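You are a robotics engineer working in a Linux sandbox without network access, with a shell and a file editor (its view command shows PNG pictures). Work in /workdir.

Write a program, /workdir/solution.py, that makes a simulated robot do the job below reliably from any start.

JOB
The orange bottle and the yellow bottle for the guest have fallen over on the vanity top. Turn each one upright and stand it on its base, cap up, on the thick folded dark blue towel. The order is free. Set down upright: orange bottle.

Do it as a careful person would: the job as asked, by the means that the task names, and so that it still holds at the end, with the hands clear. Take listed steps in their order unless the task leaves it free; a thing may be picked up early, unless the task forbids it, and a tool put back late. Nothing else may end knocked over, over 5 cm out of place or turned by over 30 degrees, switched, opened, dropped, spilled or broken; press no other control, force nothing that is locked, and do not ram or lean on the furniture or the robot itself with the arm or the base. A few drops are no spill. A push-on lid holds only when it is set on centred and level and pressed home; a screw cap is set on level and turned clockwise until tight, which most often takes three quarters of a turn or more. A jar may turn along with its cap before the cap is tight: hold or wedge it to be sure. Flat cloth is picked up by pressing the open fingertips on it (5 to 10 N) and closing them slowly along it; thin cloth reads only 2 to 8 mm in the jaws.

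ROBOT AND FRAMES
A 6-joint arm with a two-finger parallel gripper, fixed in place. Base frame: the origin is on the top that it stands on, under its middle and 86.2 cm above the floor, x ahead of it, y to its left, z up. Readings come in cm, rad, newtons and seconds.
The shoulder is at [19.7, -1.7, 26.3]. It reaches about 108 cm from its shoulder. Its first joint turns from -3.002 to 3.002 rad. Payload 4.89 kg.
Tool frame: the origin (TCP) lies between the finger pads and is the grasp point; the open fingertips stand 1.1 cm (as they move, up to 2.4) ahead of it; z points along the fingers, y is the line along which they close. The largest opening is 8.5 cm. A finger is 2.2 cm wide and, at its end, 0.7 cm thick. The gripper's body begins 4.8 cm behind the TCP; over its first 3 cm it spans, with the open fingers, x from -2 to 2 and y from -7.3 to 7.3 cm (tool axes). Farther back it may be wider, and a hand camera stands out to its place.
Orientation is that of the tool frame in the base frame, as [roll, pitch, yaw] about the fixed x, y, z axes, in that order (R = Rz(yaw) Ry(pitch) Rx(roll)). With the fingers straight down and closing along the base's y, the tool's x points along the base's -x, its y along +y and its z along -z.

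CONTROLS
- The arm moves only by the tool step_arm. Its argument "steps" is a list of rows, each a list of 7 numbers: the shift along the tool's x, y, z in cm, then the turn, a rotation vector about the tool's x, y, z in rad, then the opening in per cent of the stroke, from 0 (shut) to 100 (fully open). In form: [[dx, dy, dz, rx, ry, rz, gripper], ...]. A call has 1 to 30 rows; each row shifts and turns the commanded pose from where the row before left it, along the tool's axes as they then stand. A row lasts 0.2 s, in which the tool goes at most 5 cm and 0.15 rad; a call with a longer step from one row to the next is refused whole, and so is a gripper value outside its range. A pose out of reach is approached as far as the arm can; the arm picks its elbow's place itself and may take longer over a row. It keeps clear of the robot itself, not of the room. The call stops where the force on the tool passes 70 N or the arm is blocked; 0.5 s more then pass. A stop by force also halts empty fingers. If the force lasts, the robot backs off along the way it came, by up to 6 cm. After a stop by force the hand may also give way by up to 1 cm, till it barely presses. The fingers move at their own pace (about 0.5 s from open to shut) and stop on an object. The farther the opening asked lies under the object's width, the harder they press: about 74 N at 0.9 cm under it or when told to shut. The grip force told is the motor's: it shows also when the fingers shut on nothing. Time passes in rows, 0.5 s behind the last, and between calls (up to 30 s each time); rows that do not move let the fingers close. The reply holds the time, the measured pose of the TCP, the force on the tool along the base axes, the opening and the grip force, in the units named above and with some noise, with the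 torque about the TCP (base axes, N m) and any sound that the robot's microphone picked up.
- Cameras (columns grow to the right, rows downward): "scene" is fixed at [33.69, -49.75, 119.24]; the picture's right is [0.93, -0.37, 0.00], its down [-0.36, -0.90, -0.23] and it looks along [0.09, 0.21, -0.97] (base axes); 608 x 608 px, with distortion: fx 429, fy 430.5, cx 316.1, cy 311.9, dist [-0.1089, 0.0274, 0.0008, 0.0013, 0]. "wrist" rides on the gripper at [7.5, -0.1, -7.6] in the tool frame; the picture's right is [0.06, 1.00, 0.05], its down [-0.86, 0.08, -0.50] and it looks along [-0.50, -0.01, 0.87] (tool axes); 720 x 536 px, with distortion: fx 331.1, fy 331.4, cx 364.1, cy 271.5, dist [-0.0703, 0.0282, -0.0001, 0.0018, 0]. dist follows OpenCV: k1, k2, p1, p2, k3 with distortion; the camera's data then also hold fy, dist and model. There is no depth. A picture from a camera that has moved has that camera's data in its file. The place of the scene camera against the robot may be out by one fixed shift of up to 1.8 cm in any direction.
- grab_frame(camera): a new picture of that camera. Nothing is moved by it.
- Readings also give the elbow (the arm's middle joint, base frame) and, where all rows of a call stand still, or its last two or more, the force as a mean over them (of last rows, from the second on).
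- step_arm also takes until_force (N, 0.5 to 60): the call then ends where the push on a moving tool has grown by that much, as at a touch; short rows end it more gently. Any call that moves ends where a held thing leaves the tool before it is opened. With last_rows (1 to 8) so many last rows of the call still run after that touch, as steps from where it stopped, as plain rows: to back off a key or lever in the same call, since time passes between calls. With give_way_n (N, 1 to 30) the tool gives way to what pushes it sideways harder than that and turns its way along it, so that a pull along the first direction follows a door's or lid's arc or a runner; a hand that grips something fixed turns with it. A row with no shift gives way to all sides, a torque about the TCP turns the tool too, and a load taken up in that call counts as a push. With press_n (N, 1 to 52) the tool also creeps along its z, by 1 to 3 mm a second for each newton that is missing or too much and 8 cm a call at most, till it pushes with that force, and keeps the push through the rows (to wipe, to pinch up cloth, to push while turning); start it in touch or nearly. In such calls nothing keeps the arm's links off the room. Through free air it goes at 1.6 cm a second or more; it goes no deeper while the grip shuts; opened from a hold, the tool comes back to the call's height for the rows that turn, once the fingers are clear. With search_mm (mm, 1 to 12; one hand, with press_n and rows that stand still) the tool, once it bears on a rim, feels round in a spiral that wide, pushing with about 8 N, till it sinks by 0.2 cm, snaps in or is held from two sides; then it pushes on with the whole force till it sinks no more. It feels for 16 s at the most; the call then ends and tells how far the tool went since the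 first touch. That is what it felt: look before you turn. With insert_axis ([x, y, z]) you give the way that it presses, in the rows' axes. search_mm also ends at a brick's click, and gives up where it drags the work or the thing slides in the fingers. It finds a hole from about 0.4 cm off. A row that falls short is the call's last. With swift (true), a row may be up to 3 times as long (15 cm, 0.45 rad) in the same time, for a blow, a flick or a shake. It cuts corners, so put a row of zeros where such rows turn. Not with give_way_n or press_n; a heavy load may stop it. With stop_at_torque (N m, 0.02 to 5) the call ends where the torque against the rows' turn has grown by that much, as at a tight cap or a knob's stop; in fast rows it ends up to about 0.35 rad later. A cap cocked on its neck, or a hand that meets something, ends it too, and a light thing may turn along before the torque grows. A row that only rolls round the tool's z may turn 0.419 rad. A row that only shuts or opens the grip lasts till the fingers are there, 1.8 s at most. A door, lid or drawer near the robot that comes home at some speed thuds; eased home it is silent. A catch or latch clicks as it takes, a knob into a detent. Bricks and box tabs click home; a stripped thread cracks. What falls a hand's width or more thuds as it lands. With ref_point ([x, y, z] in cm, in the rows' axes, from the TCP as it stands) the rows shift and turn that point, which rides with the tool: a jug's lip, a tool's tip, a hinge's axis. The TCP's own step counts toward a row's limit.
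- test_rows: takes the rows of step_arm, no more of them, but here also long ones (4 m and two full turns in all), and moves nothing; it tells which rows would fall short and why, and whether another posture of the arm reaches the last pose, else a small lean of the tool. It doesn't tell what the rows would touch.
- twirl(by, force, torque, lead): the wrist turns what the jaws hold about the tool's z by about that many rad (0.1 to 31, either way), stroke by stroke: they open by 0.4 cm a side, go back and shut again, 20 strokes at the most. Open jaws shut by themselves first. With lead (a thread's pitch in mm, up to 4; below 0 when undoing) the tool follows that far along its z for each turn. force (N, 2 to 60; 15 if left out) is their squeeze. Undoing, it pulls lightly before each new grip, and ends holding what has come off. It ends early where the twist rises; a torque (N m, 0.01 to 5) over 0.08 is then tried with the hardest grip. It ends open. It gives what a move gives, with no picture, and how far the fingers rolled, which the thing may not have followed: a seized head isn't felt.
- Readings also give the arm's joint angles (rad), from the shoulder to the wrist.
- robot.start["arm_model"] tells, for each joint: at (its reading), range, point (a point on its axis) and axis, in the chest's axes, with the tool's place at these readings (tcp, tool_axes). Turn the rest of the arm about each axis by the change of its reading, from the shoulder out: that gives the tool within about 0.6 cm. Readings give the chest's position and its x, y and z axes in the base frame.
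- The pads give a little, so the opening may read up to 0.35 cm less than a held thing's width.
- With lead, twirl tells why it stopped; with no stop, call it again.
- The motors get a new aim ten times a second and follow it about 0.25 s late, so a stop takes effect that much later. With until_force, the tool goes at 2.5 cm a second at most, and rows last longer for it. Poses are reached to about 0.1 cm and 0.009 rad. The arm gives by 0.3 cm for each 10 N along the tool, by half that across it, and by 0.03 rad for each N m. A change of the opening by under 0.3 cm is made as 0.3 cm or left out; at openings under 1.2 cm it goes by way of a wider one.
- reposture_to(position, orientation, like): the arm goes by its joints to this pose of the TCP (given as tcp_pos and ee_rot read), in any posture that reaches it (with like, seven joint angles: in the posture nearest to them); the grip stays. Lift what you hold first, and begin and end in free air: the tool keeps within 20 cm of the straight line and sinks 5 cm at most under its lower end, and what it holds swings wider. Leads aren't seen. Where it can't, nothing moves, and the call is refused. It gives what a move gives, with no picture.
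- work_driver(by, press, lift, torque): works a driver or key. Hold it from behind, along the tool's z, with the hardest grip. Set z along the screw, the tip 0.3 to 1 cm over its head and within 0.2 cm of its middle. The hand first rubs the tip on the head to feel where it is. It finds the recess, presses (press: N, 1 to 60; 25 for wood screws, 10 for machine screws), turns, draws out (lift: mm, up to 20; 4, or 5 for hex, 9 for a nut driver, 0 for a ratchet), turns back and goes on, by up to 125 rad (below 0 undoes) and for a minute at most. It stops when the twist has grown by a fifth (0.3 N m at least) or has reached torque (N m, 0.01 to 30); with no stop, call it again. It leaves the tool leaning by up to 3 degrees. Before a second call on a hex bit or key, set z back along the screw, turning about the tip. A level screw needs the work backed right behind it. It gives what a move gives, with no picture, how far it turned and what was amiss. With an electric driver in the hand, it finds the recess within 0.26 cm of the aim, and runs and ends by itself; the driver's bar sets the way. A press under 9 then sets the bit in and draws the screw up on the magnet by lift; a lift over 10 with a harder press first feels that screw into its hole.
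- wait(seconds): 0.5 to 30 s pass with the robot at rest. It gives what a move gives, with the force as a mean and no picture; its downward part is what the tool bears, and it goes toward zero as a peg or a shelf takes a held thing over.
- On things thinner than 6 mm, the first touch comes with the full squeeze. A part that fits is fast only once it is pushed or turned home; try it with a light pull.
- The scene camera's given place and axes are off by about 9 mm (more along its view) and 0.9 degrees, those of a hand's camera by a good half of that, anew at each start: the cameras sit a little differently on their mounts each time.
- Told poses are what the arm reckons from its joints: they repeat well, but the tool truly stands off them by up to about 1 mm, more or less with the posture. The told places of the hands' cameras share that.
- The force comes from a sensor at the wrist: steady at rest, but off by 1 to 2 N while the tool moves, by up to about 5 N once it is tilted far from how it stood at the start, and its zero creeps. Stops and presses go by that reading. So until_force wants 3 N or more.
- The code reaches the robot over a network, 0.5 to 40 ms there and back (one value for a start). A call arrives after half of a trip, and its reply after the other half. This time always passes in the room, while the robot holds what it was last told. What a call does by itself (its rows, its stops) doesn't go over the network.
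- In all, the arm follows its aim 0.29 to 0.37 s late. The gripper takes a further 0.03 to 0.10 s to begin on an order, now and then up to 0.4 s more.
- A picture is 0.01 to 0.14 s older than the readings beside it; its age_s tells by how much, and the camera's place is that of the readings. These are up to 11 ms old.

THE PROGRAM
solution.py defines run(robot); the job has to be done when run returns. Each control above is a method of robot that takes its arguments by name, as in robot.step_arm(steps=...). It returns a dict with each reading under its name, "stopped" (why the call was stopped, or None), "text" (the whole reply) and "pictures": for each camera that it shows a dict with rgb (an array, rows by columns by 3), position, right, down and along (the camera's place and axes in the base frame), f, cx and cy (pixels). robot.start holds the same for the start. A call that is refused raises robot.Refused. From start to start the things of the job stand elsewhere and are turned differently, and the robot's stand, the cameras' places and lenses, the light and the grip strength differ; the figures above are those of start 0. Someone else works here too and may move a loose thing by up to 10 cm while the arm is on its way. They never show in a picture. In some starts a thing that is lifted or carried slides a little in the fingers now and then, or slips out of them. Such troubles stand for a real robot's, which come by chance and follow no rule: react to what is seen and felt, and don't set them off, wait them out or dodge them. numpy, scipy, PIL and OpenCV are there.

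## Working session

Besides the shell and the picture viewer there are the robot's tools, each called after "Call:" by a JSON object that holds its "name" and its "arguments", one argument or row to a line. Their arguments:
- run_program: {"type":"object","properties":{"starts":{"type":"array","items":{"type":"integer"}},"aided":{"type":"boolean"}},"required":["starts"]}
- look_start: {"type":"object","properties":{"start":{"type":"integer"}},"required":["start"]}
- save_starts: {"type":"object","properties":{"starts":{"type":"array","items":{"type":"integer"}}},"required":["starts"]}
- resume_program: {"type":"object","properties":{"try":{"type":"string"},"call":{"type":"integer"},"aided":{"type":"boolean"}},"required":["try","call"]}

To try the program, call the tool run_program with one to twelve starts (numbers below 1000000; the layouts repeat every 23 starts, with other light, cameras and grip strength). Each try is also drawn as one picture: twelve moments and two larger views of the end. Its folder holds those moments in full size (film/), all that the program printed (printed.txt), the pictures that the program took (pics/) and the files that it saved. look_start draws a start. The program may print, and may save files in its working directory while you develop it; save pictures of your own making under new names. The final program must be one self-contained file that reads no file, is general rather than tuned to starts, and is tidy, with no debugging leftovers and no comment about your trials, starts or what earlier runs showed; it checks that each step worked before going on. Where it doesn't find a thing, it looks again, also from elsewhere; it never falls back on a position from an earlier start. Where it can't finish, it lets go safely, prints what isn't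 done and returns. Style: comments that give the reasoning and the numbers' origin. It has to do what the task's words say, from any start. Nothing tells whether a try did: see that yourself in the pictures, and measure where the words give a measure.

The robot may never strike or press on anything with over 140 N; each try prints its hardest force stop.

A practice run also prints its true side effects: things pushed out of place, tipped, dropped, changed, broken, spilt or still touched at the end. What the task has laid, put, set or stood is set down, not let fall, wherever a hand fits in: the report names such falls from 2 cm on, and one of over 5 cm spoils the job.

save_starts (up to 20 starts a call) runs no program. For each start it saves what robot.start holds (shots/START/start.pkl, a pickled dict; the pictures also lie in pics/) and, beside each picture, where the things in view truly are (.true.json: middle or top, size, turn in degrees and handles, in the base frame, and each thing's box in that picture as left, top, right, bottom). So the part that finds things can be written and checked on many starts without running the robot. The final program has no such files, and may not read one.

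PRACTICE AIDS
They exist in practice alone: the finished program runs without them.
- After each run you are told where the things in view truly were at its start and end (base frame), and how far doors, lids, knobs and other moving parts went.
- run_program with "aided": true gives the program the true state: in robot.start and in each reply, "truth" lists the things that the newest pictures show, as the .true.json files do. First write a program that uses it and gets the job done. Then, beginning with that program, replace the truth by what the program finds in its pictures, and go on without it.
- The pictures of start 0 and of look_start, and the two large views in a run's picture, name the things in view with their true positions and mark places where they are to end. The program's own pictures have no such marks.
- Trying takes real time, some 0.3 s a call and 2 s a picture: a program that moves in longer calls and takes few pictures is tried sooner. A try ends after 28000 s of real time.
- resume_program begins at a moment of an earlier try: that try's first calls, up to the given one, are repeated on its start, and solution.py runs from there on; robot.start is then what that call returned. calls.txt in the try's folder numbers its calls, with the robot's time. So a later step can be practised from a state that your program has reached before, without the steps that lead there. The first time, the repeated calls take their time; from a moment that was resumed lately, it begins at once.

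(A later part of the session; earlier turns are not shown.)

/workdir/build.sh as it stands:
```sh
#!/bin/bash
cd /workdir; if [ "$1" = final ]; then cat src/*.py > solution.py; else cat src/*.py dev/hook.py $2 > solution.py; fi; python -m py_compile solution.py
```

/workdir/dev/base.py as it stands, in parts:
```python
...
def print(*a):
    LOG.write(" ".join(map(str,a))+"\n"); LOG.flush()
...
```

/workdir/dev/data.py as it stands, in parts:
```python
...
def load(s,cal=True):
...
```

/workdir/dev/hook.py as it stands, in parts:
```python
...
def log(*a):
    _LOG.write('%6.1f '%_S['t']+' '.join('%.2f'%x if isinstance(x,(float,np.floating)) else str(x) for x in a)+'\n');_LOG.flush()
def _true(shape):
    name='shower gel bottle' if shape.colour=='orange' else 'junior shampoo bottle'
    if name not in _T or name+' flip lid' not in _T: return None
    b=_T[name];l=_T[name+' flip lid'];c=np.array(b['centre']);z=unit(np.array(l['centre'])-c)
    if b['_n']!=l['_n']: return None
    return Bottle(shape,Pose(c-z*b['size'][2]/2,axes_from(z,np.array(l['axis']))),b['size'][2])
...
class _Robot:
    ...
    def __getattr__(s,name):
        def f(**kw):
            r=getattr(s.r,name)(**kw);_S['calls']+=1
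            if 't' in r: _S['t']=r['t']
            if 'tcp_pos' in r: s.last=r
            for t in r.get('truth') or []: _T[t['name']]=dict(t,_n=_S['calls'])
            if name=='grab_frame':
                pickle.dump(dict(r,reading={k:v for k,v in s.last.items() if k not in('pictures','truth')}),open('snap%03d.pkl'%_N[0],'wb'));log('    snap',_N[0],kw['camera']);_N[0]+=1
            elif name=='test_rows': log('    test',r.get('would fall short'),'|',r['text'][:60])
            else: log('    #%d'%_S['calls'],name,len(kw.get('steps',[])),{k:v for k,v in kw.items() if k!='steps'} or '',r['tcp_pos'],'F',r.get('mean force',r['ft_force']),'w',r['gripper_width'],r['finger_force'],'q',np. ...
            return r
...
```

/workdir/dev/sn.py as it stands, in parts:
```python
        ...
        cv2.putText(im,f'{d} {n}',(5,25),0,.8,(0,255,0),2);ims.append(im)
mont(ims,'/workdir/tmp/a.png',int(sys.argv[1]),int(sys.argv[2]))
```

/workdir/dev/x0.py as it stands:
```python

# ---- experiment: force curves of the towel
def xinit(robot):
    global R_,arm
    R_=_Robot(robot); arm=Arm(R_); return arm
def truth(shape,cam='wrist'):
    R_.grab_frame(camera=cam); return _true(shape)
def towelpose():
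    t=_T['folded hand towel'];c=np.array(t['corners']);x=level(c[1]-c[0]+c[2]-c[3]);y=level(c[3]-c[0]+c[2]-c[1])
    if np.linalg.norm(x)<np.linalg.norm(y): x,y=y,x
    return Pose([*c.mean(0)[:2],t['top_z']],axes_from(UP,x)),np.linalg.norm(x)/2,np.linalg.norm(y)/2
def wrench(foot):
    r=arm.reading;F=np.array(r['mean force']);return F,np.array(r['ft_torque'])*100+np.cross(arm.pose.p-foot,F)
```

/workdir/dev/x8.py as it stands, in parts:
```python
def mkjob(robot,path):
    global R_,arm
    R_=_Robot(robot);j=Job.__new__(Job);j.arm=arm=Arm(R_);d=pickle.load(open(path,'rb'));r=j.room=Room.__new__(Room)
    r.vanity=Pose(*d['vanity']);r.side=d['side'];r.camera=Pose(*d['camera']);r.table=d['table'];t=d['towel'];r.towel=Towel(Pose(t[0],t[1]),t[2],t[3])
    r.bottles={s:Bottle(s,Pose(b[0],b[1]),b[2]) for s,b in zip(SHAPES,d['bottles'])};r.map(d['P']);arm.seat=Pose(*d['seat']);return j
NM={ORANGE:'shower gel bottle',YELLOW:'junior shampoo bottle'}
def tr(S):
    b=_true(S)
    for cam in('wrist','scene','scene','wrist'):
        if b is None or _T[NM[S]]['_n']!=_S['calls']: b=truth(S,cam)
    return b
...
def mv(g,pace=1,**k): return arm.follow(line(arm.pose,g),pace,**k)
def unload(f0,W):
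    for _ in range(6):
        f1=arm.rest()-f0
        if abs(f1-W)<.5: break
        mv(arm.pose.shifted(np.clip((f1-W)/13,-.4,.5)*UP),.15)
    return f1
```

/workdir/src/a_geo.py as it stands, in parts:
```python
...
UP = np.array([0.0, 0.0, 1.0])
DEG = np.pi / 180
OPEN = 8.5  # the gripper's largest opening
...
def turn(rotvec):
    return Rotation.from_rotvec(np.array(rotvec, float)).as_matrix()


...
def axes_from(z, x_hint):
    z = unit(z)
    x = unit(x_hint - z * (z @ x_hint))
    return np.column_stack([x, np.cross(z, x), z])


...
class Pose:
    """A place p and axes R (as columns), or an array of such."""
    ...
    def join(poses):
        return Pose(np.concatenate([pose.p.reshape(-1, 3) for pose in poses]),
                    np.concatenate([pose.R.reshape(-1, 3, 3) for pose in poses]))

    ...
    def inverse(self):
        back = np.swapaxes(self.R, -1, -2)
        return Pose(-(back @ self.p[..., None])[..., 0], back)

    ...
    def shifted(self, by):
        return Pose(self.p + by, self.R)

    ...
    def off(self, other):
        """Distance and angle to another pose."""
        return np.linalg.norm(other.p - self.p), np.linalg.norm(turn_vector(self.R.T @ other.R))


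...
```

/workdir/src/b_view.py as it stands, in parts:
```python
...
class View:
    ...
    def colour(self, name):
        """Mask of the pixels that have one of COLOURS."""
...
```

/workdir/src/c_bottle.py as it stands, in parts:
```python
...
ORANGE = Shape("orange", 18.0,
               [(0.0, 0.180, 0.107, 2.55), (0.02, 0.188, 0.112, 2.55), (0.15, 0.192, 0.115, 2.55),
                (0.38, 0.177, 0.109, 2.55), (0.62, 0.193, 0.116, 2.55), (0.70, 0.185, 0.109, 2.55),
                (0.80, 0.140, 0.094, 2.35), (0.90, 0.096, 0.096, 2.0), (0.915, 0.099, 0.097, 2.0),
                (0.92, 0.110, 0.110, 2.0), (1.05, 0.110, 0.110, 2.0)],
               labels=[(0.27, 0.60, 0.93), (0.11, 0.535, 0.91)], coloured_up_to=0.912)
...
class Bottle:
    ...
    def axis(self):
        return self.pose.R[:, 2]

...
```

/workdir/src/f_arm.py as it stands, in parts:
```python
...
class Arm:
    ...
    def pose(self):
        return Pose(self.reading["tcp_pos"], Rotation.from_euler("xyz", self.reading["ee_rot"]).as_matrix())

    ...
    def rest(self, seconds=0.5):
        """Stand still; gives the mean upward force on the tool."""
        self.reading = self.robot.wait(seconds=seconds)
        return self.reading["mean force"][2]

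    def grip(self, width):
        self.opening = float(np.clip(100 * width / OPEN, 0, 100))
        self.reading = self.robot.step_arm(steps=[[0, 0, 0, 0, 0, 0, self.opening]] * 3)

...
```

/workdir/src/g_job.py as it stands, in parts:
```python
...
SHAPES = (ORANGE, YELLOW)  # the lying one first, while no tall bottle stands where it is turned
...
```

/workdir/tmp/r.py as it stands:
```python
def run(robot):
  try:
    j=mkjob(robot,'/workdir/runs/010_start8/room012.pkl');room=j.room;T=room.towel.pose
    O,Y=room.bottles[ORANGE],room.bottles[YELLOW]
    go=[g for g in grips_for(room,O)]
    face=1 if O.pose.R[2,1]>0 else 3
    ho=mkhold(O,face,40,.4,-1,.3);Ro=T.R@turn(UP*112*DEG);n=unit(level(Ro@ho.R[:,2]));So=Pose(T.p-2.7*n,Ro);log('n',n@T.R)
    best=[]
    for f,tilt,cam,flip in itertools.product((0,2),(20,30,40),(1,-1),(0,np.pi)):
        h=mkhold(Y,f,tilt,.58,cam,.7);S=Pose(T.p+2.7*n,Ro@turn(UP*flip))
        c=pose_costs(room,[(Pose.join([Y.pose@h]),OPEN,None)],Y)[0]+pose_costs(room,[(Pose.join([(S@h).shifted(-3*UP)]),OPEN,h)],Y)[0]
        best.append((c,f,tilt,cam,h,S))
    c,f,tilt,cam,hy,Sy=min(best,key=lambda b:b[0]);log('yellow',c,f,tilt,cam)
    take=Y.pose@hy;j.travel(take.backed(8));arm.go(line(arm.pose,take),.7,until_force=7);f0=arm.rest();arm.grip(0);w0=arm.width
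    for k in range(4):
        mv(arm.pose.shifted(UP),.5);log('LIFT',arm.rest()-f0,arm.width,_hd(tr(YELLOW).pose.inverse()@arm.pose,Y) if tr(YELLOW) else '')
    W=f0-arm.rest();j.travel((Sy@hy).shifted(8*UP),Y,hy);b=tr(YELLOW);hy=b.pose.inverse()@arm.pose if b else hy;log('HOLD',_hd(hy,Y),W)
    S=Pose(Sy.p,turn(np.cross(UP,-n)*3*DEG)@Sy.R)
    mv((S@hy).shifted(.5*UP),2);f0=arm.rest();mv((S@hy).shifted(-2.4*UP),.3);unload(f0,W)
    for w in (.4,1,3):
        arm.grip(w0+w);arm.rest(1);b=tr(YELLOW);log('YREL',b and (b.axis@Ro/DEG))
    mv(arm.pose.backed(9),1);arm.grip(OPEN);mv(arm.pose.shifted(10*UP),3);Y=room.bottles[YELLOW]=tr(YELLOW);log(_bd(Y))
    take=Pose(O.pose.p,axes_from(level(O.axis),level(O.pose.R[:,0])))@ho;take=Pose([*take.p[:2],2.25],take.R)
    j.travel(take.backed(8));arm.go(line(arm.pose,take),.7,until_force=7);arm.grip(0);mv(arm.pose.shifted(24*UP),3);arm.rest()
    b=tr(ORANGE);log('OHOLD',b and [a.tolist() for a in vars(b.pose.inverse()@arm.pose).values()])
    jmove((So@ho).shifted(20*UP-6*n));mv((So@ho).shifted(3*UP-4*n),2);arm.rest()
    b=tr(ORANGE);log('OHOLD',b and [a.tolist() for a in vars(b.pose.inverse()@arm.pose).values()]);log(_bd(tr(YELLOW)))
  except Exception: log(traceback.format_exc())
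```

Call:
{"name": "resume_program", "arguments": {
  "try": "010_start8",
  "call": 31,
  "aided": true
}}

```text
start 8: the program ran to its end; ended at 120 s after 43 calls; force stops 0; side effects: none; picture: runs/022_start8/film.png
truly, at the start (base frame, cm): shower gel bottle middle [54.1, 23.2, 1.8], turned -101.0 degrees; folded hand towel middle [45.7, 4.9, 1.8]; junior shampoo bottle middle [89.7, 30.2, 17.6], turned -175.0 degrees; box of gauze pads middle [82.0, -1.7, 4.6], turned 65.0 degrees
truly, at the end (base frame, cm): shower gel bottle middle [54.1, 23.2, 1.8], turned -101.0 degrees; folded hand towel middle [45.7, 4.9, 1.6]; junior shampoo bottle middle [43.8, 1.4, 12.3], turned -34.0 degrees; junior shampoo bottle flip lid middle [43.5, -0.7, 22.8], turned to -0.0 degrees (shut 0.0, open 150.0); shower gel bottle flip lid middle [44.7, 25.1, 2.0], turned to 0.0 degrees (shut 0.0, open 150.0); box of gauze pads middle [82.0, -1.7, 4.6], turned 65.0 degrees; scrubbing brush middle [71.7, 18.1, 3.5], turned -76.0 degrees
truly, parts that move: junior shampoo bottle flip lid turns from 0 (shut) to 150 (open) degrees: -0 at the start, -0 to -0 on the way, -0 at the end; hair dryer switch slides from 0 (shut) to 18 (open) mm: -0 at the start, -0 to -0 on the way, -0 at the end; right mirror door turns from 0 (shut) to 105 (open) degrees: 0 at the start, 0 to 0 on the way, 0 at the end; shower gel bottle flip lid turns from 0 (shut) to 150 (open) degrees: 0 at the start, 0 to 0 on the way, 0 at the end
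```

```bash
cd /workdir; grep -v -e '#' -e snap runs/022_start8/log.txt | cut -c8-200 | tail -90
```

```text
map (0.1s)
n [-0.93 -0.37  0.  ]
yellow 2.44 0 40 -1
LIFT -5.79 4.55 tilt39.9 h0.587 s0.72 cam-1
LIFT -5.94 4.55 tilt39.9 h0.589 s0.72 cam-1
LIFT -6.01 4.55 tilt39.9 h0.586 s0.70 cam-1
LIFT -5.73 4.55 tilt39.9 h0.589 s0.74 cam-1
HOLD tilt40.0 h0.589 s0.70 cam-1 5.73
YREL [-7.27  8.71 56.16]
YREL [-7.27  8.71 56.16]
YREL [-7.27  8.71 56.16]
yellow mid[43.8  1.4 12.3] ax[-0.03 -0.2   0.98] lean 11.4 L 20.3 | err[0. 0. 0.] ax[0. 0. 0.] truelean 11.4 L 20.3
Traceback (most recent call last):
"solution.py", line 1489, in run
ravel(take.backed(8));arm.go(line(arm.pose,take),.7,until_force=7);arm.grip(0);mv(arm.pose.shifted(24*UP),3);arm.rest()
~~~~~^^^^^^^^^^^^^^^^
"solution.py", line 1176, in travel
se Trouble("there is no clear way for the hand")
th>.Trouble: there is no clear way for the hand
```

```bash
cd /workdir && grep -v snap runs/022_start8/log.txt | cut -c1-150 | sed -n 22,42p
```

```text
  62.4     #16 step_arm 25  [43.4, 3.38, 24.27] F [-1.9, 2.3, -3.4] w 4.55 45.50 q [0.14 0.01 2.64 3.24 2.26 0.76] 
  63.4     #17 wait 0 {'seconds': 0.5} [43.4, 3.39, 24.29] F [-2.06, 2.08, -3.34] w 4.55 45.90 q [0.14 0.01 2.64 3.23 2.26 0.76] 
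  63.4 HOLD tilt40.0 h0.589 s0.70 cam-1 5.73
  70.0     #18 step_arm 30  [44.11, 3.13, 20.66] F [-0.5, 1.4, -5.1] w 4.55 46.00 q [0.06 0.34 1.89 1.46 2.11 2.68] 
  73.6     #19 step_arm 28  [44.39, 2.76, 18.74] F [0.3, 0.5, -6.2] w 4.55 45.30 q [-0.19  0.43  1.78  1.33  1.71  3.06] 
  74.7     #20 wait 0 {'seconds': 0.5} [44.39, 2.76, 18.73] F [0.28, 0.55, -6.16] w 4.55 45.90 q [-0.19  0.43  1.78  1.32  1.71  3.06] 
  81.4     #21 step_arm 30  [44.34, 1.82, 17.19] F [0.6, -0.2, -6.3] w 4.55 45.10 q [-0.29  0.44  1.81  1.36  1.59  3.06] 
  88.2     #22 step_arm 30  [44.2, 1.22, 15.89] F [0.4, -0.3, -5.4] w 4.55 45.80 q [-0.39  0.45  1.85  1.39  1.48  3.06] 
  94.0     #23 step_arm 26  [44.06, 0.82, 14.83] F [-0.1, -0.8, -4.5] w 4.55 45.60 q [-0.48  0.46  1.89  1.41  1.37  3.06] 
  95.0     #24 wait 0 {'seconds': 0.5} [44.04, 0.83, 14.85] F [0.12, -0.95, -4.82] w 4.55 45.20 q [-0.48  0.46  1.89  1.41  1.37  3.06] 
  96.2     #25 step_arm 3  [44.07, 0.81, 14.53] F [0.6, -1.2, -2.4] w 4.55 45.70 q [-0.48  0.46  1.89  1.41  1.37  3.06] 
  97.2     #26 wait 0 {'seconds': 0.5} [44.07, 0.8, 14.53] F [0.69, -0.94, -2.46] w 4.55 45.70 q [-0.48  0.46  1.89  1.41  1.37  3.06] 
  98.3     #27 step_arm 2  [44.06, 0.82, 14.39] F [0.5, -0.9, -2.9] w 4.53 43.80 q [-0.48  0.47  1.89  1.42  1.37  3.06] 
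  99.3     #28 wait 0 {'seconds': 0.5} [44.06, 0.83, 14.38] F [0.29, -0.85, -2.98] w 4.53 44.90 q [-0.48  0.47  1.89  1.42  1.37  3.06] 
 100.3     #29 step_arm 2  [44.06, 0.82, 14.22] F [0.5, -0.9, -2.2] w 4.53 44.10 q [-0.48  0.47  1.9   1.42  1.37  3.06] 
 101.3     #30 wait 0 {'seconds': 0.5} [44.06, 0.82, 14.22] F [0.37, -0.84, -2.17] w 4.53 43.90 q [-0.48  0.47  1.9   1.42  1.37  3.06] 
 102.1     #31 step_arm 1  [44.07, 0.84, 14.07] F [0.1, -0.9, -1.3] w 4.53 44.00 q [-0.48  0.47  1.9   1.43  1.37  3.06] 
 103.2     #32 wait 0 {'seconds': 0.5} [44.07, 0.84, 14.07] F [0.24, -0.85, -1.34] w 4.53 43.80 q [-0.48  0.47  1.9   1.43  1.37  3.06] 
 104.0     #33 step_arm 1  [44.07, 0.84, 14.06] F [0.3, -0.8, -0.8] w 4.53 43.90 q [-0.48  0.47  1.9   1.43  1.37  3.06] 
 105.0     #34 wait 0 {'seconds': 0.5} [44.07, 0.84, 14.06] F [0.2, -0.8, -0.86] w 4.53 44.40 q [-0.48  0.47  1.9   1.43  1.37  3.06] 
 106.8     #35 step_arm 3  [44.07, 0.84, 14.02] F [0.35, -0.52, -0.81] w 4.95 0.20 q [-0.48  0.47  1.9   1.43  1.37  3.06] 
```

View /workdir/runs/022_start8/film.png

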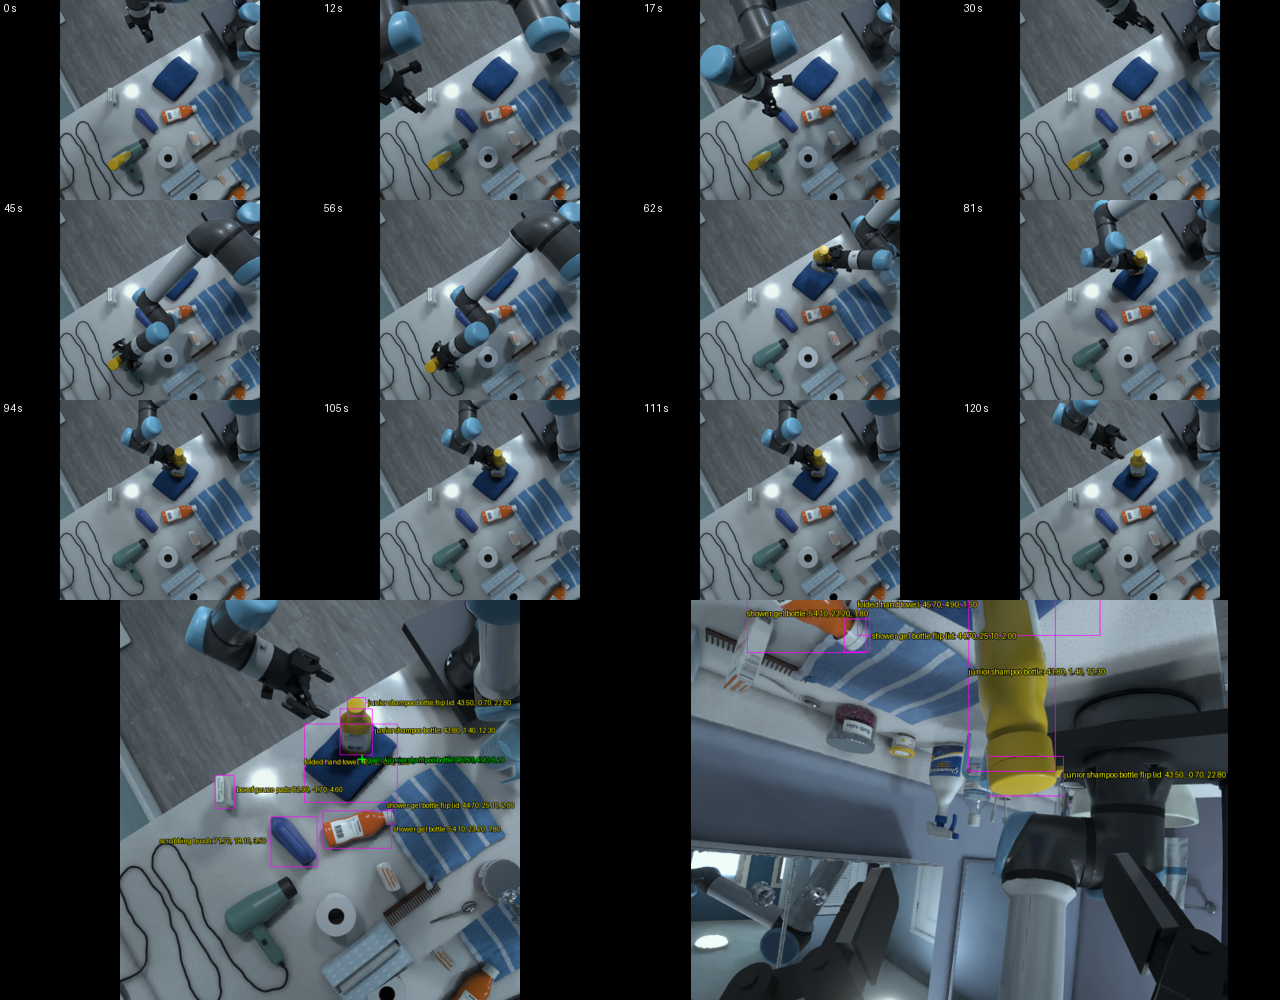

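```bash
cd /workdir
cat >> dev/x8.py <<'E'
def thold(S,hold):
    b=tr(S)
    if b is None: return hold
    h=b.pose.inverse()@arm.pose
    return h if h.off(hold)[1]<1.5 else Pose(np.zeros(3),turn(UP*np.pi))@h
E
sed -i 's/b=tr(YELLOW);hy=b.pose.inverse()@arm.pose if b else hy;/hy=thold(YELLOW,hy);/' tmp/r.py; ./build.sh dev "dev/x0.py dev/x8.py tmp/r.py"
```

```text
(no output)
```

Call:
{"name": "resume_program", "arguments": {
  "try": "010_start8",
  "call": 31,
  "aided": true
}}

```text
start 8: the program ran to its end; ended at 134 s after 53 calls; force stops 0; side effects: spare shampoo tipped; shower gel is still touched; picture: runs/023_start8/film.png
truly, at the start (base frame, cm): shower gel bottle middle [54.1, 23.2, 1.8], turned -101.0 degrees; folded hand towel middle [45.7, 4.9, 1.8]; junior shampoo bottle middle [89.7, 30.2, 17.6], turned -175.0 degrees; box of gauze pads middle [82.0, -1.7, 4.6], turned 65.0 degrees
truly, at the end (base frame, cm): shower gel bottle middle [49.4, 7.9, 16.3], turned -42.0 degrees; folded hand towel middle [46.0, 4.8, 1.4]; junior shampoo bottle middle [54.5, 11.8, 3.8], turned 119.0 degrees; shower gel bottle flip lid middle [48.5, 7.0, 25.9], turned to -0.0 degrees (shut 0.0, open 150.0); scrubbing brush middle [71.7, 18.1, 3.5], turned -76.0 degrees; box of bandages middle [53.7, 38.7, 4.6], turned 87.0 degrees; face cloth middle [32.3, 32.5, -0.3], its own corners [[45.0, 48.0, 0.3], [17.1, 45.6, -0.2], [19.9, 17.3, -0.4], [47.9, 20.5, -0.2]], 100% lying open; box of gauze pads middle [82.0, -1.7, 4.6], turned 65.0 degrees; toilet roll middle [70.3, 40.8, 4.0], turned -100.0 degrees; wide-tooth comb middle [50.5, 48.5, -0.2], turned -173.0 degrees; hair dryer middle [86.1, 36.3, 2.3], turned -174.0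 degrees
truly, parts that move: junior shampoo bottle flip lid turns from 0 (shut) to 150 (open) degrees: -0 at the start, -0 to -0 on the way, -0 at the end; hair dryer switch slides from 0 (shut) to 18 (open) mm: -0 at the start, -0 to -0 on the way, -0 at the end; shower gel bottle flip lid turns from 0 (shut) to 150 (open) degrees: 0 at the start, 0 to 0.1 on the way, -0 at the end
```

```bash
cd /workdir; grep -v -e '#' -e snap runs/023_start8/log.txt | cut -c8-300 | tail -12; tail -2 runs/023_start8/calls.txt
```

```text
LIFT -5.62 4.55 tilt39.9 h0.587 s0.80 cam-1
LIFT -5.64 4.53 tilt40.4 h0.616 s0.59 cam-1
LIFT -5.74 4.53 tilt39.9 h0.614 s0.58 cam-1
LIFT -5.25 4.53 tilt39.9 h0.617 s0.56 cam-1
HOLD tilt41.2 h0.652 s0.22 cam-1 5.26
YREL [-0.6  -3.06 57.21]
YREL [-0.6  -3.06 57.21]
YREL [-0.6  -3.06 57.21]
yellow mid[44.2  3.3 12.3] ax[0.05 0.03 1.  ] lean 3.1 L 20.3 | err[0. 0. 0.] ax[0. 0. 0.] truelean 3.1 L 20.3
OHOLD [[-0.1209017380592563, -0.5694379586874554, 8.006311589225405], [[-0.05535782444092553, -0.9984386749244539, 0.007464830089768834], [-0.6552139158618413, 0.04196728956100904, 0.7542767867751831], [-0.7534123941999893, 0.0368640613878052, -0.6565141317929387]]]
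OHOLD [[-0.22579701131431307, -1.9463604919376962, 7.32720090380054], [[-0.06182254251904603, -0.9942191125039914, 0.0877857025275539], [-0.5320178992724893, 0.10724311797682032, 0.8399142030590369], [-0.8444731659976934, 0.0052220664860991054, -0.5355724058719293]]]
yellow mid[54.5 11.8  3.8] ax[ 0.87  0.48 -0.13] lean 97.5 L 20.3 | err[0. 0. 0.] ax[0. 0. 0.] truelean 97.5 L 20.3
83 132.8 s step_arm
84 133.8 s wait
```

```bash
cd /workdir && grep -v OHOLD runs/023_start8/log.txt | cut -c1-170 | tail -18; python - <<'E'
import pickle,glob
for f in sorted(glob.glob('runs/023_start8/snap*.pkl')):
    r=pickle.load(open(f,'rb'));print(r['reading']['t'],[(t['centre'],t.get('tilt')) for t in r['truth'] if t['name'].endswith('bottle')])
E
```

```text
  92.4     #38 step_arm 15  [39.77, 8.6, 20.92] F [-1.7, 1.7, 1.4] w 7.55 0.00 q [0.36 0.06 2.64 3.06 2.36 1.02] 
  93.8     #39 step_arm 3  [39.78, 8.62, 21.0] F [-1.97, 1.74, 1.42] w 8.53 0.00 q [0.36 0.05 2.64 3.05 2.36 1.02] 
  95.9     #40 step_arm 7  [39.79, 8.61, 30.92] F [-2.1, 1.9, 1.8] w 8.53 0.10 q [ 0.36 -0.28  2.51  2.58  2.36  1.02] 
  95.9 yellow mid[44.2  3.3 12.3] ax[0.05 0.03 1.  ] lean 3.1 L 20.3 | err[0. 0. 0.] ax[0. 0. 0.] truelean 3.1 L 20.3
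 102.6     #41 step_arm 30  [50.59, 23.63, 8.6] F [-1.7, 0.8, 2.1] w 8.53 0.20 q [ 0.41  0.64  2.4   3.63  1.96 -2.6 ] 
 103.4     #42 step_arm 1  [50.64, 23.81, 8.28] F [-1.8, 0.5, 1.8] w 8.53 0.10 q [ 0.41  0.65  2.4   3.65  1.96 -2.64] 
 104.5     #43 wait 0 {'seconds': 0.5} [50.65, 23.8, 8.3] F [-1.82, 0.53, 1.85] w 8.53 0.10 q [ 0.41  0.65  2.4   3.65  1.96 -2.64] 
 108.2     #44 step_arm 12 {'until_force': 7} [55.63, 22.68, 2.24] F [-1.5, 0.8, 2.0] w 8.53 0.10 q [ 0.33  0.85  2.27  3.74  1.91 -2.71] 
 109.6     #45 step_arm 3  [55.62, 22.68, 2.33] F [-1.81, 0.78, 4.39] w 6.60 46.90 q [ 0.33  0.85  2.27  3.74  1.91 -2.71] 
 112.6     #46 step_arm 12  [55.66, 22.82, 26.23] F [-1.4, 1.0, -3.1] w 6.60 46.90 q [ 0.33  0.16  2.25  3.03  1.91 -2.7 ] 
 113.6     #47 wait 0 {'seconds': 0.5} [55.62, 22.8, 26.25] F [-1.43, 1.02, -3.21] w 6.60 46.50 q [ 0.33  0.16  2.25  3.03  1.91 -2.71] 
 120.3     #48 step_arm 30  [57.64, 17.71, 23.0] F [-0.2, 1.1, -4.5] w 6.47 41.10 q [ 0.25  0.29  1.84  2.1   1.95 -0.14] 
 126.9     #49 step_arm 30  [52.98, 11.14, 30.85] F [-0.1, 1.5, -5.5] w 6.40 38.40 q [0.17 0.44 1.42 1.12 2.   2.57] 
 128.1     #50 step_arm 3  [52.54, 10.74, 31.87] F [-0.2, 1.6, -5.2] w 6.40 38.70 q [0.16 0.44 1.39 1.05 2.   2.74] 
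 129.1     #51 wait 0 {'seconds': 0.5} [52.54, 10.74, 31.87] F [-0.23, 1.63, -5.13] w 6.40 37.60 q [0.16 0.44 1.39 1.05 2.   2.74] 
 132.8     #52 step_arm 12  [51.03, 9.35, 14.75] F [-0.5, 1.4, -2.3] w 6.40 46.70 q [0.14 0.59 1.66 1.46 2.01 2.73] 
 133.8     #53 wait 0 {'seconds': 0.5} [51.03, 9.35, 14.75] F [-0.59, 1.42, -2.46] w 6.40 46.70 q [0.14 0.59 1.66 1.46 2.01 2.73] 
 133.8 yellow mid[54.5 11.8  3.8] ax[ 0.87  0.48 -0.13] lean 97.5 L 20.3 | err[0. 0. 0.] ax[0. 0. 0.] truelean 97.5 L 20.3
34.1 [([54.1, 23.2, 1.8], 88), ([89.7, 30.2, 17.6], 0)]
```

```bash
cd /workdir && python - <<'E'
s=open('dev/hook.py').read()
s=s.replace("r['stopped'] or '',*[(k","' '.join('%s%s'%(t['name'][0],t.get('tilt')) for t in r.get('truth') or [] if t['name'] in('shower gel bottle','junior shampoo bottle')),r['stopped'] or '',*[(k")
open('dev/hook.py','w').write(s)
import cv2,glob,numpy as np
fs=sorted(glob.glob('runs/023_start8/film/*.png'))[-4:];print(fs)
ims=[cv2.imread(f)[60:460,150:550] for f in fs];cv2.imwrite('tmp/a.png',np.hstack(ims))
E
```

```text
['runs/023_start8/film/08_108s.png', 'runs/023_start8/film/09_120s.png', 'runs/023_start8/film/10_134s.png', 'runs/023_start8/film/11_134s.png']
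```

View /workdir/tmp/a.png

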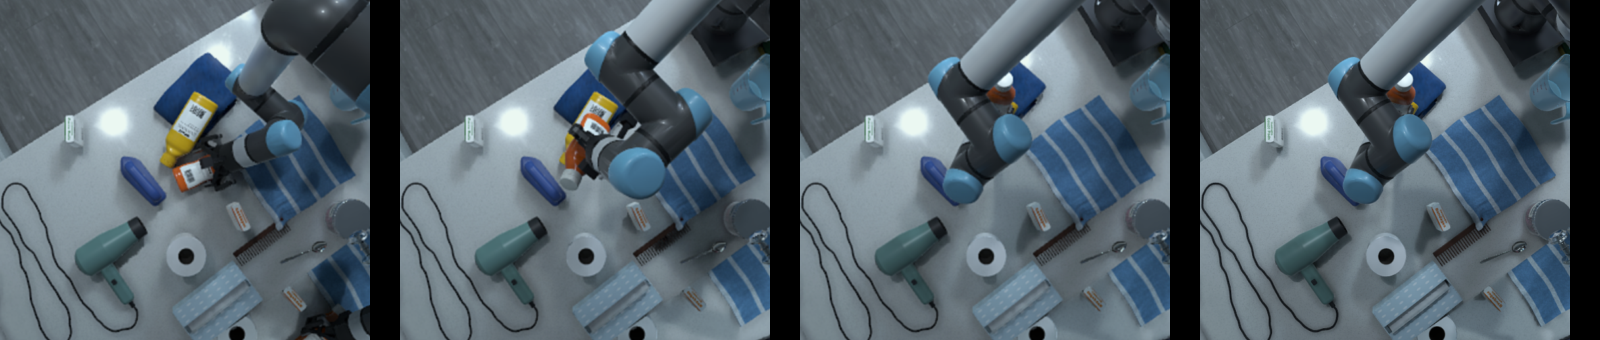

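```bash
cd /workdir
sed -i 's/So=Pose(T.p-2.7\*n,Ro)/C=T.apply(np.array([3,-1.5,0]));So=Pose(C-2.7*n,Ro)/; s/S=Pose(T.p+2.7\*n/S=Pose(C+2.7*n/' tmp/r.py; sed -i "s/^    j.travel(take.backed(8));arm.go(line(arm.pose,take),.7,until_force=7);arm.grip(0);mv(arm.pose.shifted(24/    R_.grab_frame(camera='scene');j.travel(take.backed(8));arm.go(line(arm.pose,take),.7,until_force=7);arm.grip(0);mv(arm.pose.shifted(24/" tmp/r.py; ./build.sh dev "dev/x0.py dev/x8.py tmp/r.py"
```

```text
(no output)
```

Call:
{"name": "resume_program", "arguments": {
  "try": "010_start8",
  "call": 31,
  "aided": true
}}

```text
start 8: the program ran to its end; ended at 127 s after 48 calls; force stops 0; side effects: shower gel is still touched; picture: runs/024_start8/film.png
truly, at the start (base frame, cm): shower gel bottle middle [54.1, 23.2, 1.8], turned -101.0 degrees; folded hand towel middle [45.7, 4.9, 1.8]; junior shampoo bottle middle [89.7, 30.2, 17.6], turned -175.0 degrees; box of gauze pads middle [82.0, -1.7, 4.6], turned 65.0 degrees
truly, at the end (base frame, cm): shower gel bottle middle [54.1, 8.7, 16.3], turned -46.0 degrees; folded hand towel middle [45.7, 4.8, 1.6]; junior shampoo bottle middle [48.3, 1.9, 12.2], turned 132.0 degrees; shower gel bottle flip lid middle [54.3, 8.9, 25.9], turned to -0.0 degrees (shut 0.0, open 150.0); scrubbing brush middle [71.7, 18.1, 3.5], turned -76.0 degrees; box of gauze pads middle [82.0, -1.7, 4.6], turned 65.0 degrees; box of bandages middle [53.7, 38.7, 4.6], turned 87.0 degrees; face cloth middle [32.2, 32.5, -0.3], its own corners [[45.0, 48.0, 0.3], [17.2, 45.6, -0.2], [19.8, 17.3, -0.4], [47.8, 20.5, -0.2]], 100% lying open; toilet roll middle [70.3, 40.8, 4.0], turned -100.0 degrees; wide-tooth comb middle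 [50.5, 48.5, -0.2], turned -173.0 degrees; hair dryer middle [86.1, 36.3, 2.3], turned -174.0 degrees
truly, parts that move: junior shampoo bottle flip lid turns from 0 (shut) to 150 (open) degrees: -0 at the start, -0 to -0 on the way, -0 at the end; hair dryer switch slides from 0 (shut) to 18 (open) mm: -0 at the start, -0 to -0 on the way, -0 at the end; shower gel bottle flip lid turns from 0 (shut) to 150 (open) degrees: 0 at the start, 0 to 0 on the way, -0 at the end
```

```bash
cd /workdir; grep -v -e '#' -e snap runs/024_start8/log.txt | cut -c8-300 | tail -9; tail -1 runs/024_start8/calls.txt;  grep '#' runs/024_start8/log.txt | cut -c1-170 | tail -13
```

```text
LIFT -5.74 4.55 tilt40.0 h0.585 s0.80 cam-1
HOLD tilt40.0 h0.638 s0.59 cam-1 5.75
YREL [-5.99 -1.83 56.95]
YREL [-5.99 -1.83 56.95]
YREL [-5.99 -1.83 56.95]
yellow mid[48.3  1.9 12.2] ax[ 0.09 -0.06  0.99] lean 6.3 L 20.3 | err[0. 0. 0.] ax[0. 0. 0.] truelean 6.3 L 20.3
OHOLD [[-0.0791921365433268, -0.4262345424514642, 7.775171748787919], [[-0.023896533918606775, -0.9995649883213886, 0.017285536981507314], [-0.6594145723475875, 0.028755634430415903, 0.7512293493096186], [-0.7513996123517268, 0.006553442649971126, -0.6598148793010871]]]
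OHOLD [[0.002730285868373983, -0.4609387034054535, 7.67293261587632], [[-0.018174667773067855, -0.9995376139149121, 0.02437703469707772], [-0.662297932593428, 0.03030037719379436, 0.7486276348254752], [-0.7490201131704073, -0.002538801133942291, -0.6625423945341101]]]
yellow mid[48.3  1.9 12.2] ax[ 0.09 -0.06  0.99] lean 6.3 L 20.3 | err[0. 0. 0.] ax[0. 0. 0.] truelean 6.3 L 20.3
79 127.0 s wait
  96.3     #36 step_arm 30  [50.59, 23.72, 8.71] F [-2.1, 0.5, 1.8] w 8.53 0.00 q [ 0.4   0.63  2.4   3.63  1.95 -2.6 ] s88 j6 
  97.1     #37 step_arm 1  [50.7, 23.91, 8.49] F [-1.4, 0.8, 1.8] w 8.53 0.10 q [ 0.41  0.64  2.4   3.64  1.95 -2.64] s88 j6 
  98.1     #38 wait 0 {'seconds': 0.5} [50.69, 23.9, 8.48] F [-1.62, 0.71, 1.95] w 8.53 0.10 q [ 0.4   0.64  2.4   3.64  1.95 -2.64] s88 j6 
 102.0     #39 step_arm 12 {'until_force': 7} [55.56, 22.73, 2.2] F [-1.9, 0.7, 2.1] w 8.53 0.10 q [ 0.33  0.86  2.27  3.74  1.92 -2.7 ] s88 j6 
 103.4     #40 step_arm 3  [55.54, 22.73, 2.25] F [-1.63, 0.37, 2.58] w 6.53 45.90 q [ 0.33  0.85  2.27  3.74  1.91 -2.71] s88 j6 
 106.5     #41 step_arm 12  [55.53, 22.75, 26.22] F [-1.6, 0.9, -3.3] w 6.53 46.40 q [ 0.33  0.16  2.25  3.04  1.91 -2.71] s89 j6 
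 107.5     #42 wait 0 {'seconds': 0.5} [55.54, 22.75, 26.2] F [-1.62, 0.79, -3.33] w 6.53 46.50 q [ 0.33  0.16  2.25  3.04  1.91 -2.71] s89 j6 
 114.1     #43 step_arm 30  [59.53, 17.64, 23.06] F [-0.3, 0.9, -4.4] w 6.53 46.50 q [ 0.24  0.33  1.79  2.08  1.96 -0.14] s57 j6 
 120.7     #44 step_arm 30  [56.27, 10.82, 30.9] F [-0.1, 1.6, -5.4] w 6.53 46.30 q [0.15 0.51 1.31 1.07 2.01 2.56] s6 j6 
 121.9     #45 step_arm 3  [55.97, 10.44, 31.76] F [-0.4, 1.6, -5.5] w 6.53 46.30 q [0.14 0.52 1.28 1.01 2.01 2.74] s2 j6 
 122.9     #46 wait 0 {'seconds': 0.5} [55.97, 10.45, 31.76] F [-0.38, 1.7, -5.4] w 6.53 46.80 q [0.14 0.52 1.28 1.01 2.01 2.74] s2 j6 
 126.0     #47 step_arm 12  [54.4, 8.99, 14.8] F [-0.4, 1.5, -4.3] w 6.53 46.00 q [0.13 0.64 1.55 1.42 2.02 2.72] s2 j6 
 127.0     #48 wait 0 {'seconds': 0.5} [54.4, 8.99, 14.81] F [-0.48, 1.62, -4.58] w 6.53 46.50 q [0.13 0.64 1.55 1.42 2.02 2.72] s2 j6 
```

```bash
cd /workdir && cp tmp/r.py dev/x9.py; cat > dev/x10.py <<'E'
def run(robot):
  try:
    j=mkjob(robot,'/workdir/runs/010_start8/room012.pkl');room=j.room;T=room.towel.pose;arm.opening=0;w0=arm.width
    O=room.bottles[ORANGE];ho=Pose([0.003,-0.461,7.673],[[-0.018174667773067855, -0.9995376139149121, 0.02437703469707772], [-0.662297932593428, 0.03030037719379436, 0.7486276348254752], [-0.7490201131704073, -0.002538801133942291, -0.6625423945341101]])
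    Ro=axes_from(UP,(arm.pose@ho.inverse()).R[:,0]);n=Ro[:,1];fy=np.array([48.3,1.9,12.2])-10.15*np.array([.09,-.06,.99])
    def st():
        out=[]
        for S in SHAPES:
            b=_true(S);t=_T[NM[S]]
            out.append(S.colour[0]+(' %.0f,%.1f'%tuple((b.axis@Ro)[:2]/DEG) if b and t['_n']==_S['calls'] else ' tilt%s c%s%s'%(t['tilt'],((np.array(t['centre'])-fy)@Ro).round(1)[:2],'' if t['_n']==_S['calls'] else '?')))
        return ' '.join(out)
    def at(a,z,extra=0): return Pose([*(fy-n*(4.4+2*12*a*DEG+extra)+Ro[:,0]*(np.array([.09,-.06,0])@Ro[:,0])*8)[:2],T.p[2]+z],turn(np.cross(UP,n)*a*DEG)@Ro)@ho
    for e in (3,2,1.5,1,.5,0):
        mv(at(3,.8,e),.5);log('NEAR',e,st())
    f0=arm.rest(1)
    for a in (7,5,3.5,2):
        mv(at(a,.3),.3);mv(at(a,-3.8),.3);log('PRESS',arm.rest()-f0,st());mv(at(a,-2.5),.3);f=unload(f0,5.3);arm.rest(1);R_.grab_frame(camera='scene');log('A',a,f,st())
        arm.grip(w0+.4);log('  rel',st());arm.grip(OPEN);arm.rest(1);log('  open',st())
        p0=arm.pose
        for s in (1,-1):
            for d in (1.15,):
                mv(p0.shifted(s*d*Ro[:,0]),.15);mv(p0,.15);arm.rest(2);log('  brush',s*d,st())
        if max(_T[NM[S]]['tilt'] for S in SHAPES)>20: break
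        arm.grip(0)
  except Exception: log(traceback.format_exc())
E
./build.sh dev "dev/x0.py dev/x8.py dev/x10.py"
```

```text
(no output)
```

Call:
{"name": "resume_program", "arguments": {
  "try": "024_start8",
  "call": 79,
  "aided": true
}}

```text
start 8: the program ran to its end; ended at 169 s after 28 calls; force stops 0; side effects: spare shampoo tipped; shower gel on the floor; spare shampoo on the floor; shower gel was dropped, not set down; picture: runs/025_start8/film.png
truly, at the start (base frame, cm): shower gel bottle middle [54.1, 23.2, 1.8], turned -101.0 degrees; folded hand towel middle [45.7, 4.9, 1.8]; junior shampoo bottle middle [89.7, 30.2, 17.6], turned -175.0 degrees; box of gauze pads middle [82.0, -1.7, 4.6], turned 65.0 degrees
truly, at the end (base frame, cm): shower gel bottle middle [48.2, -51.1, -84.4], turned 95.0 degrees; folded hand towel middle [44.9, 3.5, 1.5]; junior shampoo bottle middle [42.6, -92.9, -84.3], turned 58.0 degrees; scrubbing brush middle [71.7, 18.1, 3.5], turned -76.0 degrees; box of gauze pads middle [82.0, -1.7, 4.6], turned 65.0 degrees; box of bandages middle [53.7, 38.7, 4.6], turned 87.0 degrees; face cloth middle [32.2, 32.5, -0.3], its own corners [[45.0, 48.0, 0.3], [17.2, 45.6, -0.2], [19.8, 17.3, -0.4], [47.8, 20.5, -0.2]], 100% lying open; toilet roll middle [70.3, 40.8, 4.0], turned -100.0 degrees; wide-tooth comb middle [50.5, 48.5, -0.2], turned -173.0 degrees; hair dryer middle [86.1, 36.3, 2.3], turned -174.0 degrees
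truly, parts that move: junior shampoo bottle flip lid turns from 0 (shut) to 150 (open) degrees: -0 at the start, -0 to -0 on the way, 0 at the end; hair dryer switch slides from 0 (shut) to 18 (open) mm: -0 at the start, -0 to -0 on the way, -0 at the end; shower gel bottle flip lid turns from 0 (shut) to 150 (open) degrees: 0 at the start, 0 to 0.1 on the way, 0 at the end
```

```bash
cd /workdir; grep -v -e '#' -e snap runs/025_start8/log.txt | cut -c8-200 | tail -40
```

```text
map (0.1s)
NEAR 3 o 1,9.3 y tilt89 c[-65.6  69.4]
NEAR 2 o 0,9.7 y tilt89 c[-65.6  69.4]
NEAR 1.50 o 0,8.9 y tilt89 c[-65.6  69.4]
NEAR 1 o 0,8.9 y tilt89 c[-65.6  69.4]
NEAR 0.50 o 0,8.9 y tilt89 c[-65.6  69.4]
NEAR 0 o 0,9.7 y tilt89 c[-65.6  69.4]
PRESS 25.31 o 0,13.0 y tilt89 c[-65.6  69.4]
A 7 5.65 o 0,13.0 y tilt89 c[-65.6  69.4]
  rel o -24,17.8 y tilt89 c[-65.6  69.4]
  open o tilt89 c[-39.3  36.5] y tilt89 c[-65.6  69.4]
  brush 1.15 o tilt89 c[-39.3  36.5] y tilt89 c[-65.6  69.4]
  brush -1.15 o tilt89 c[-39.3  36.5] y tilt89 c[-65.6  69.4]
```

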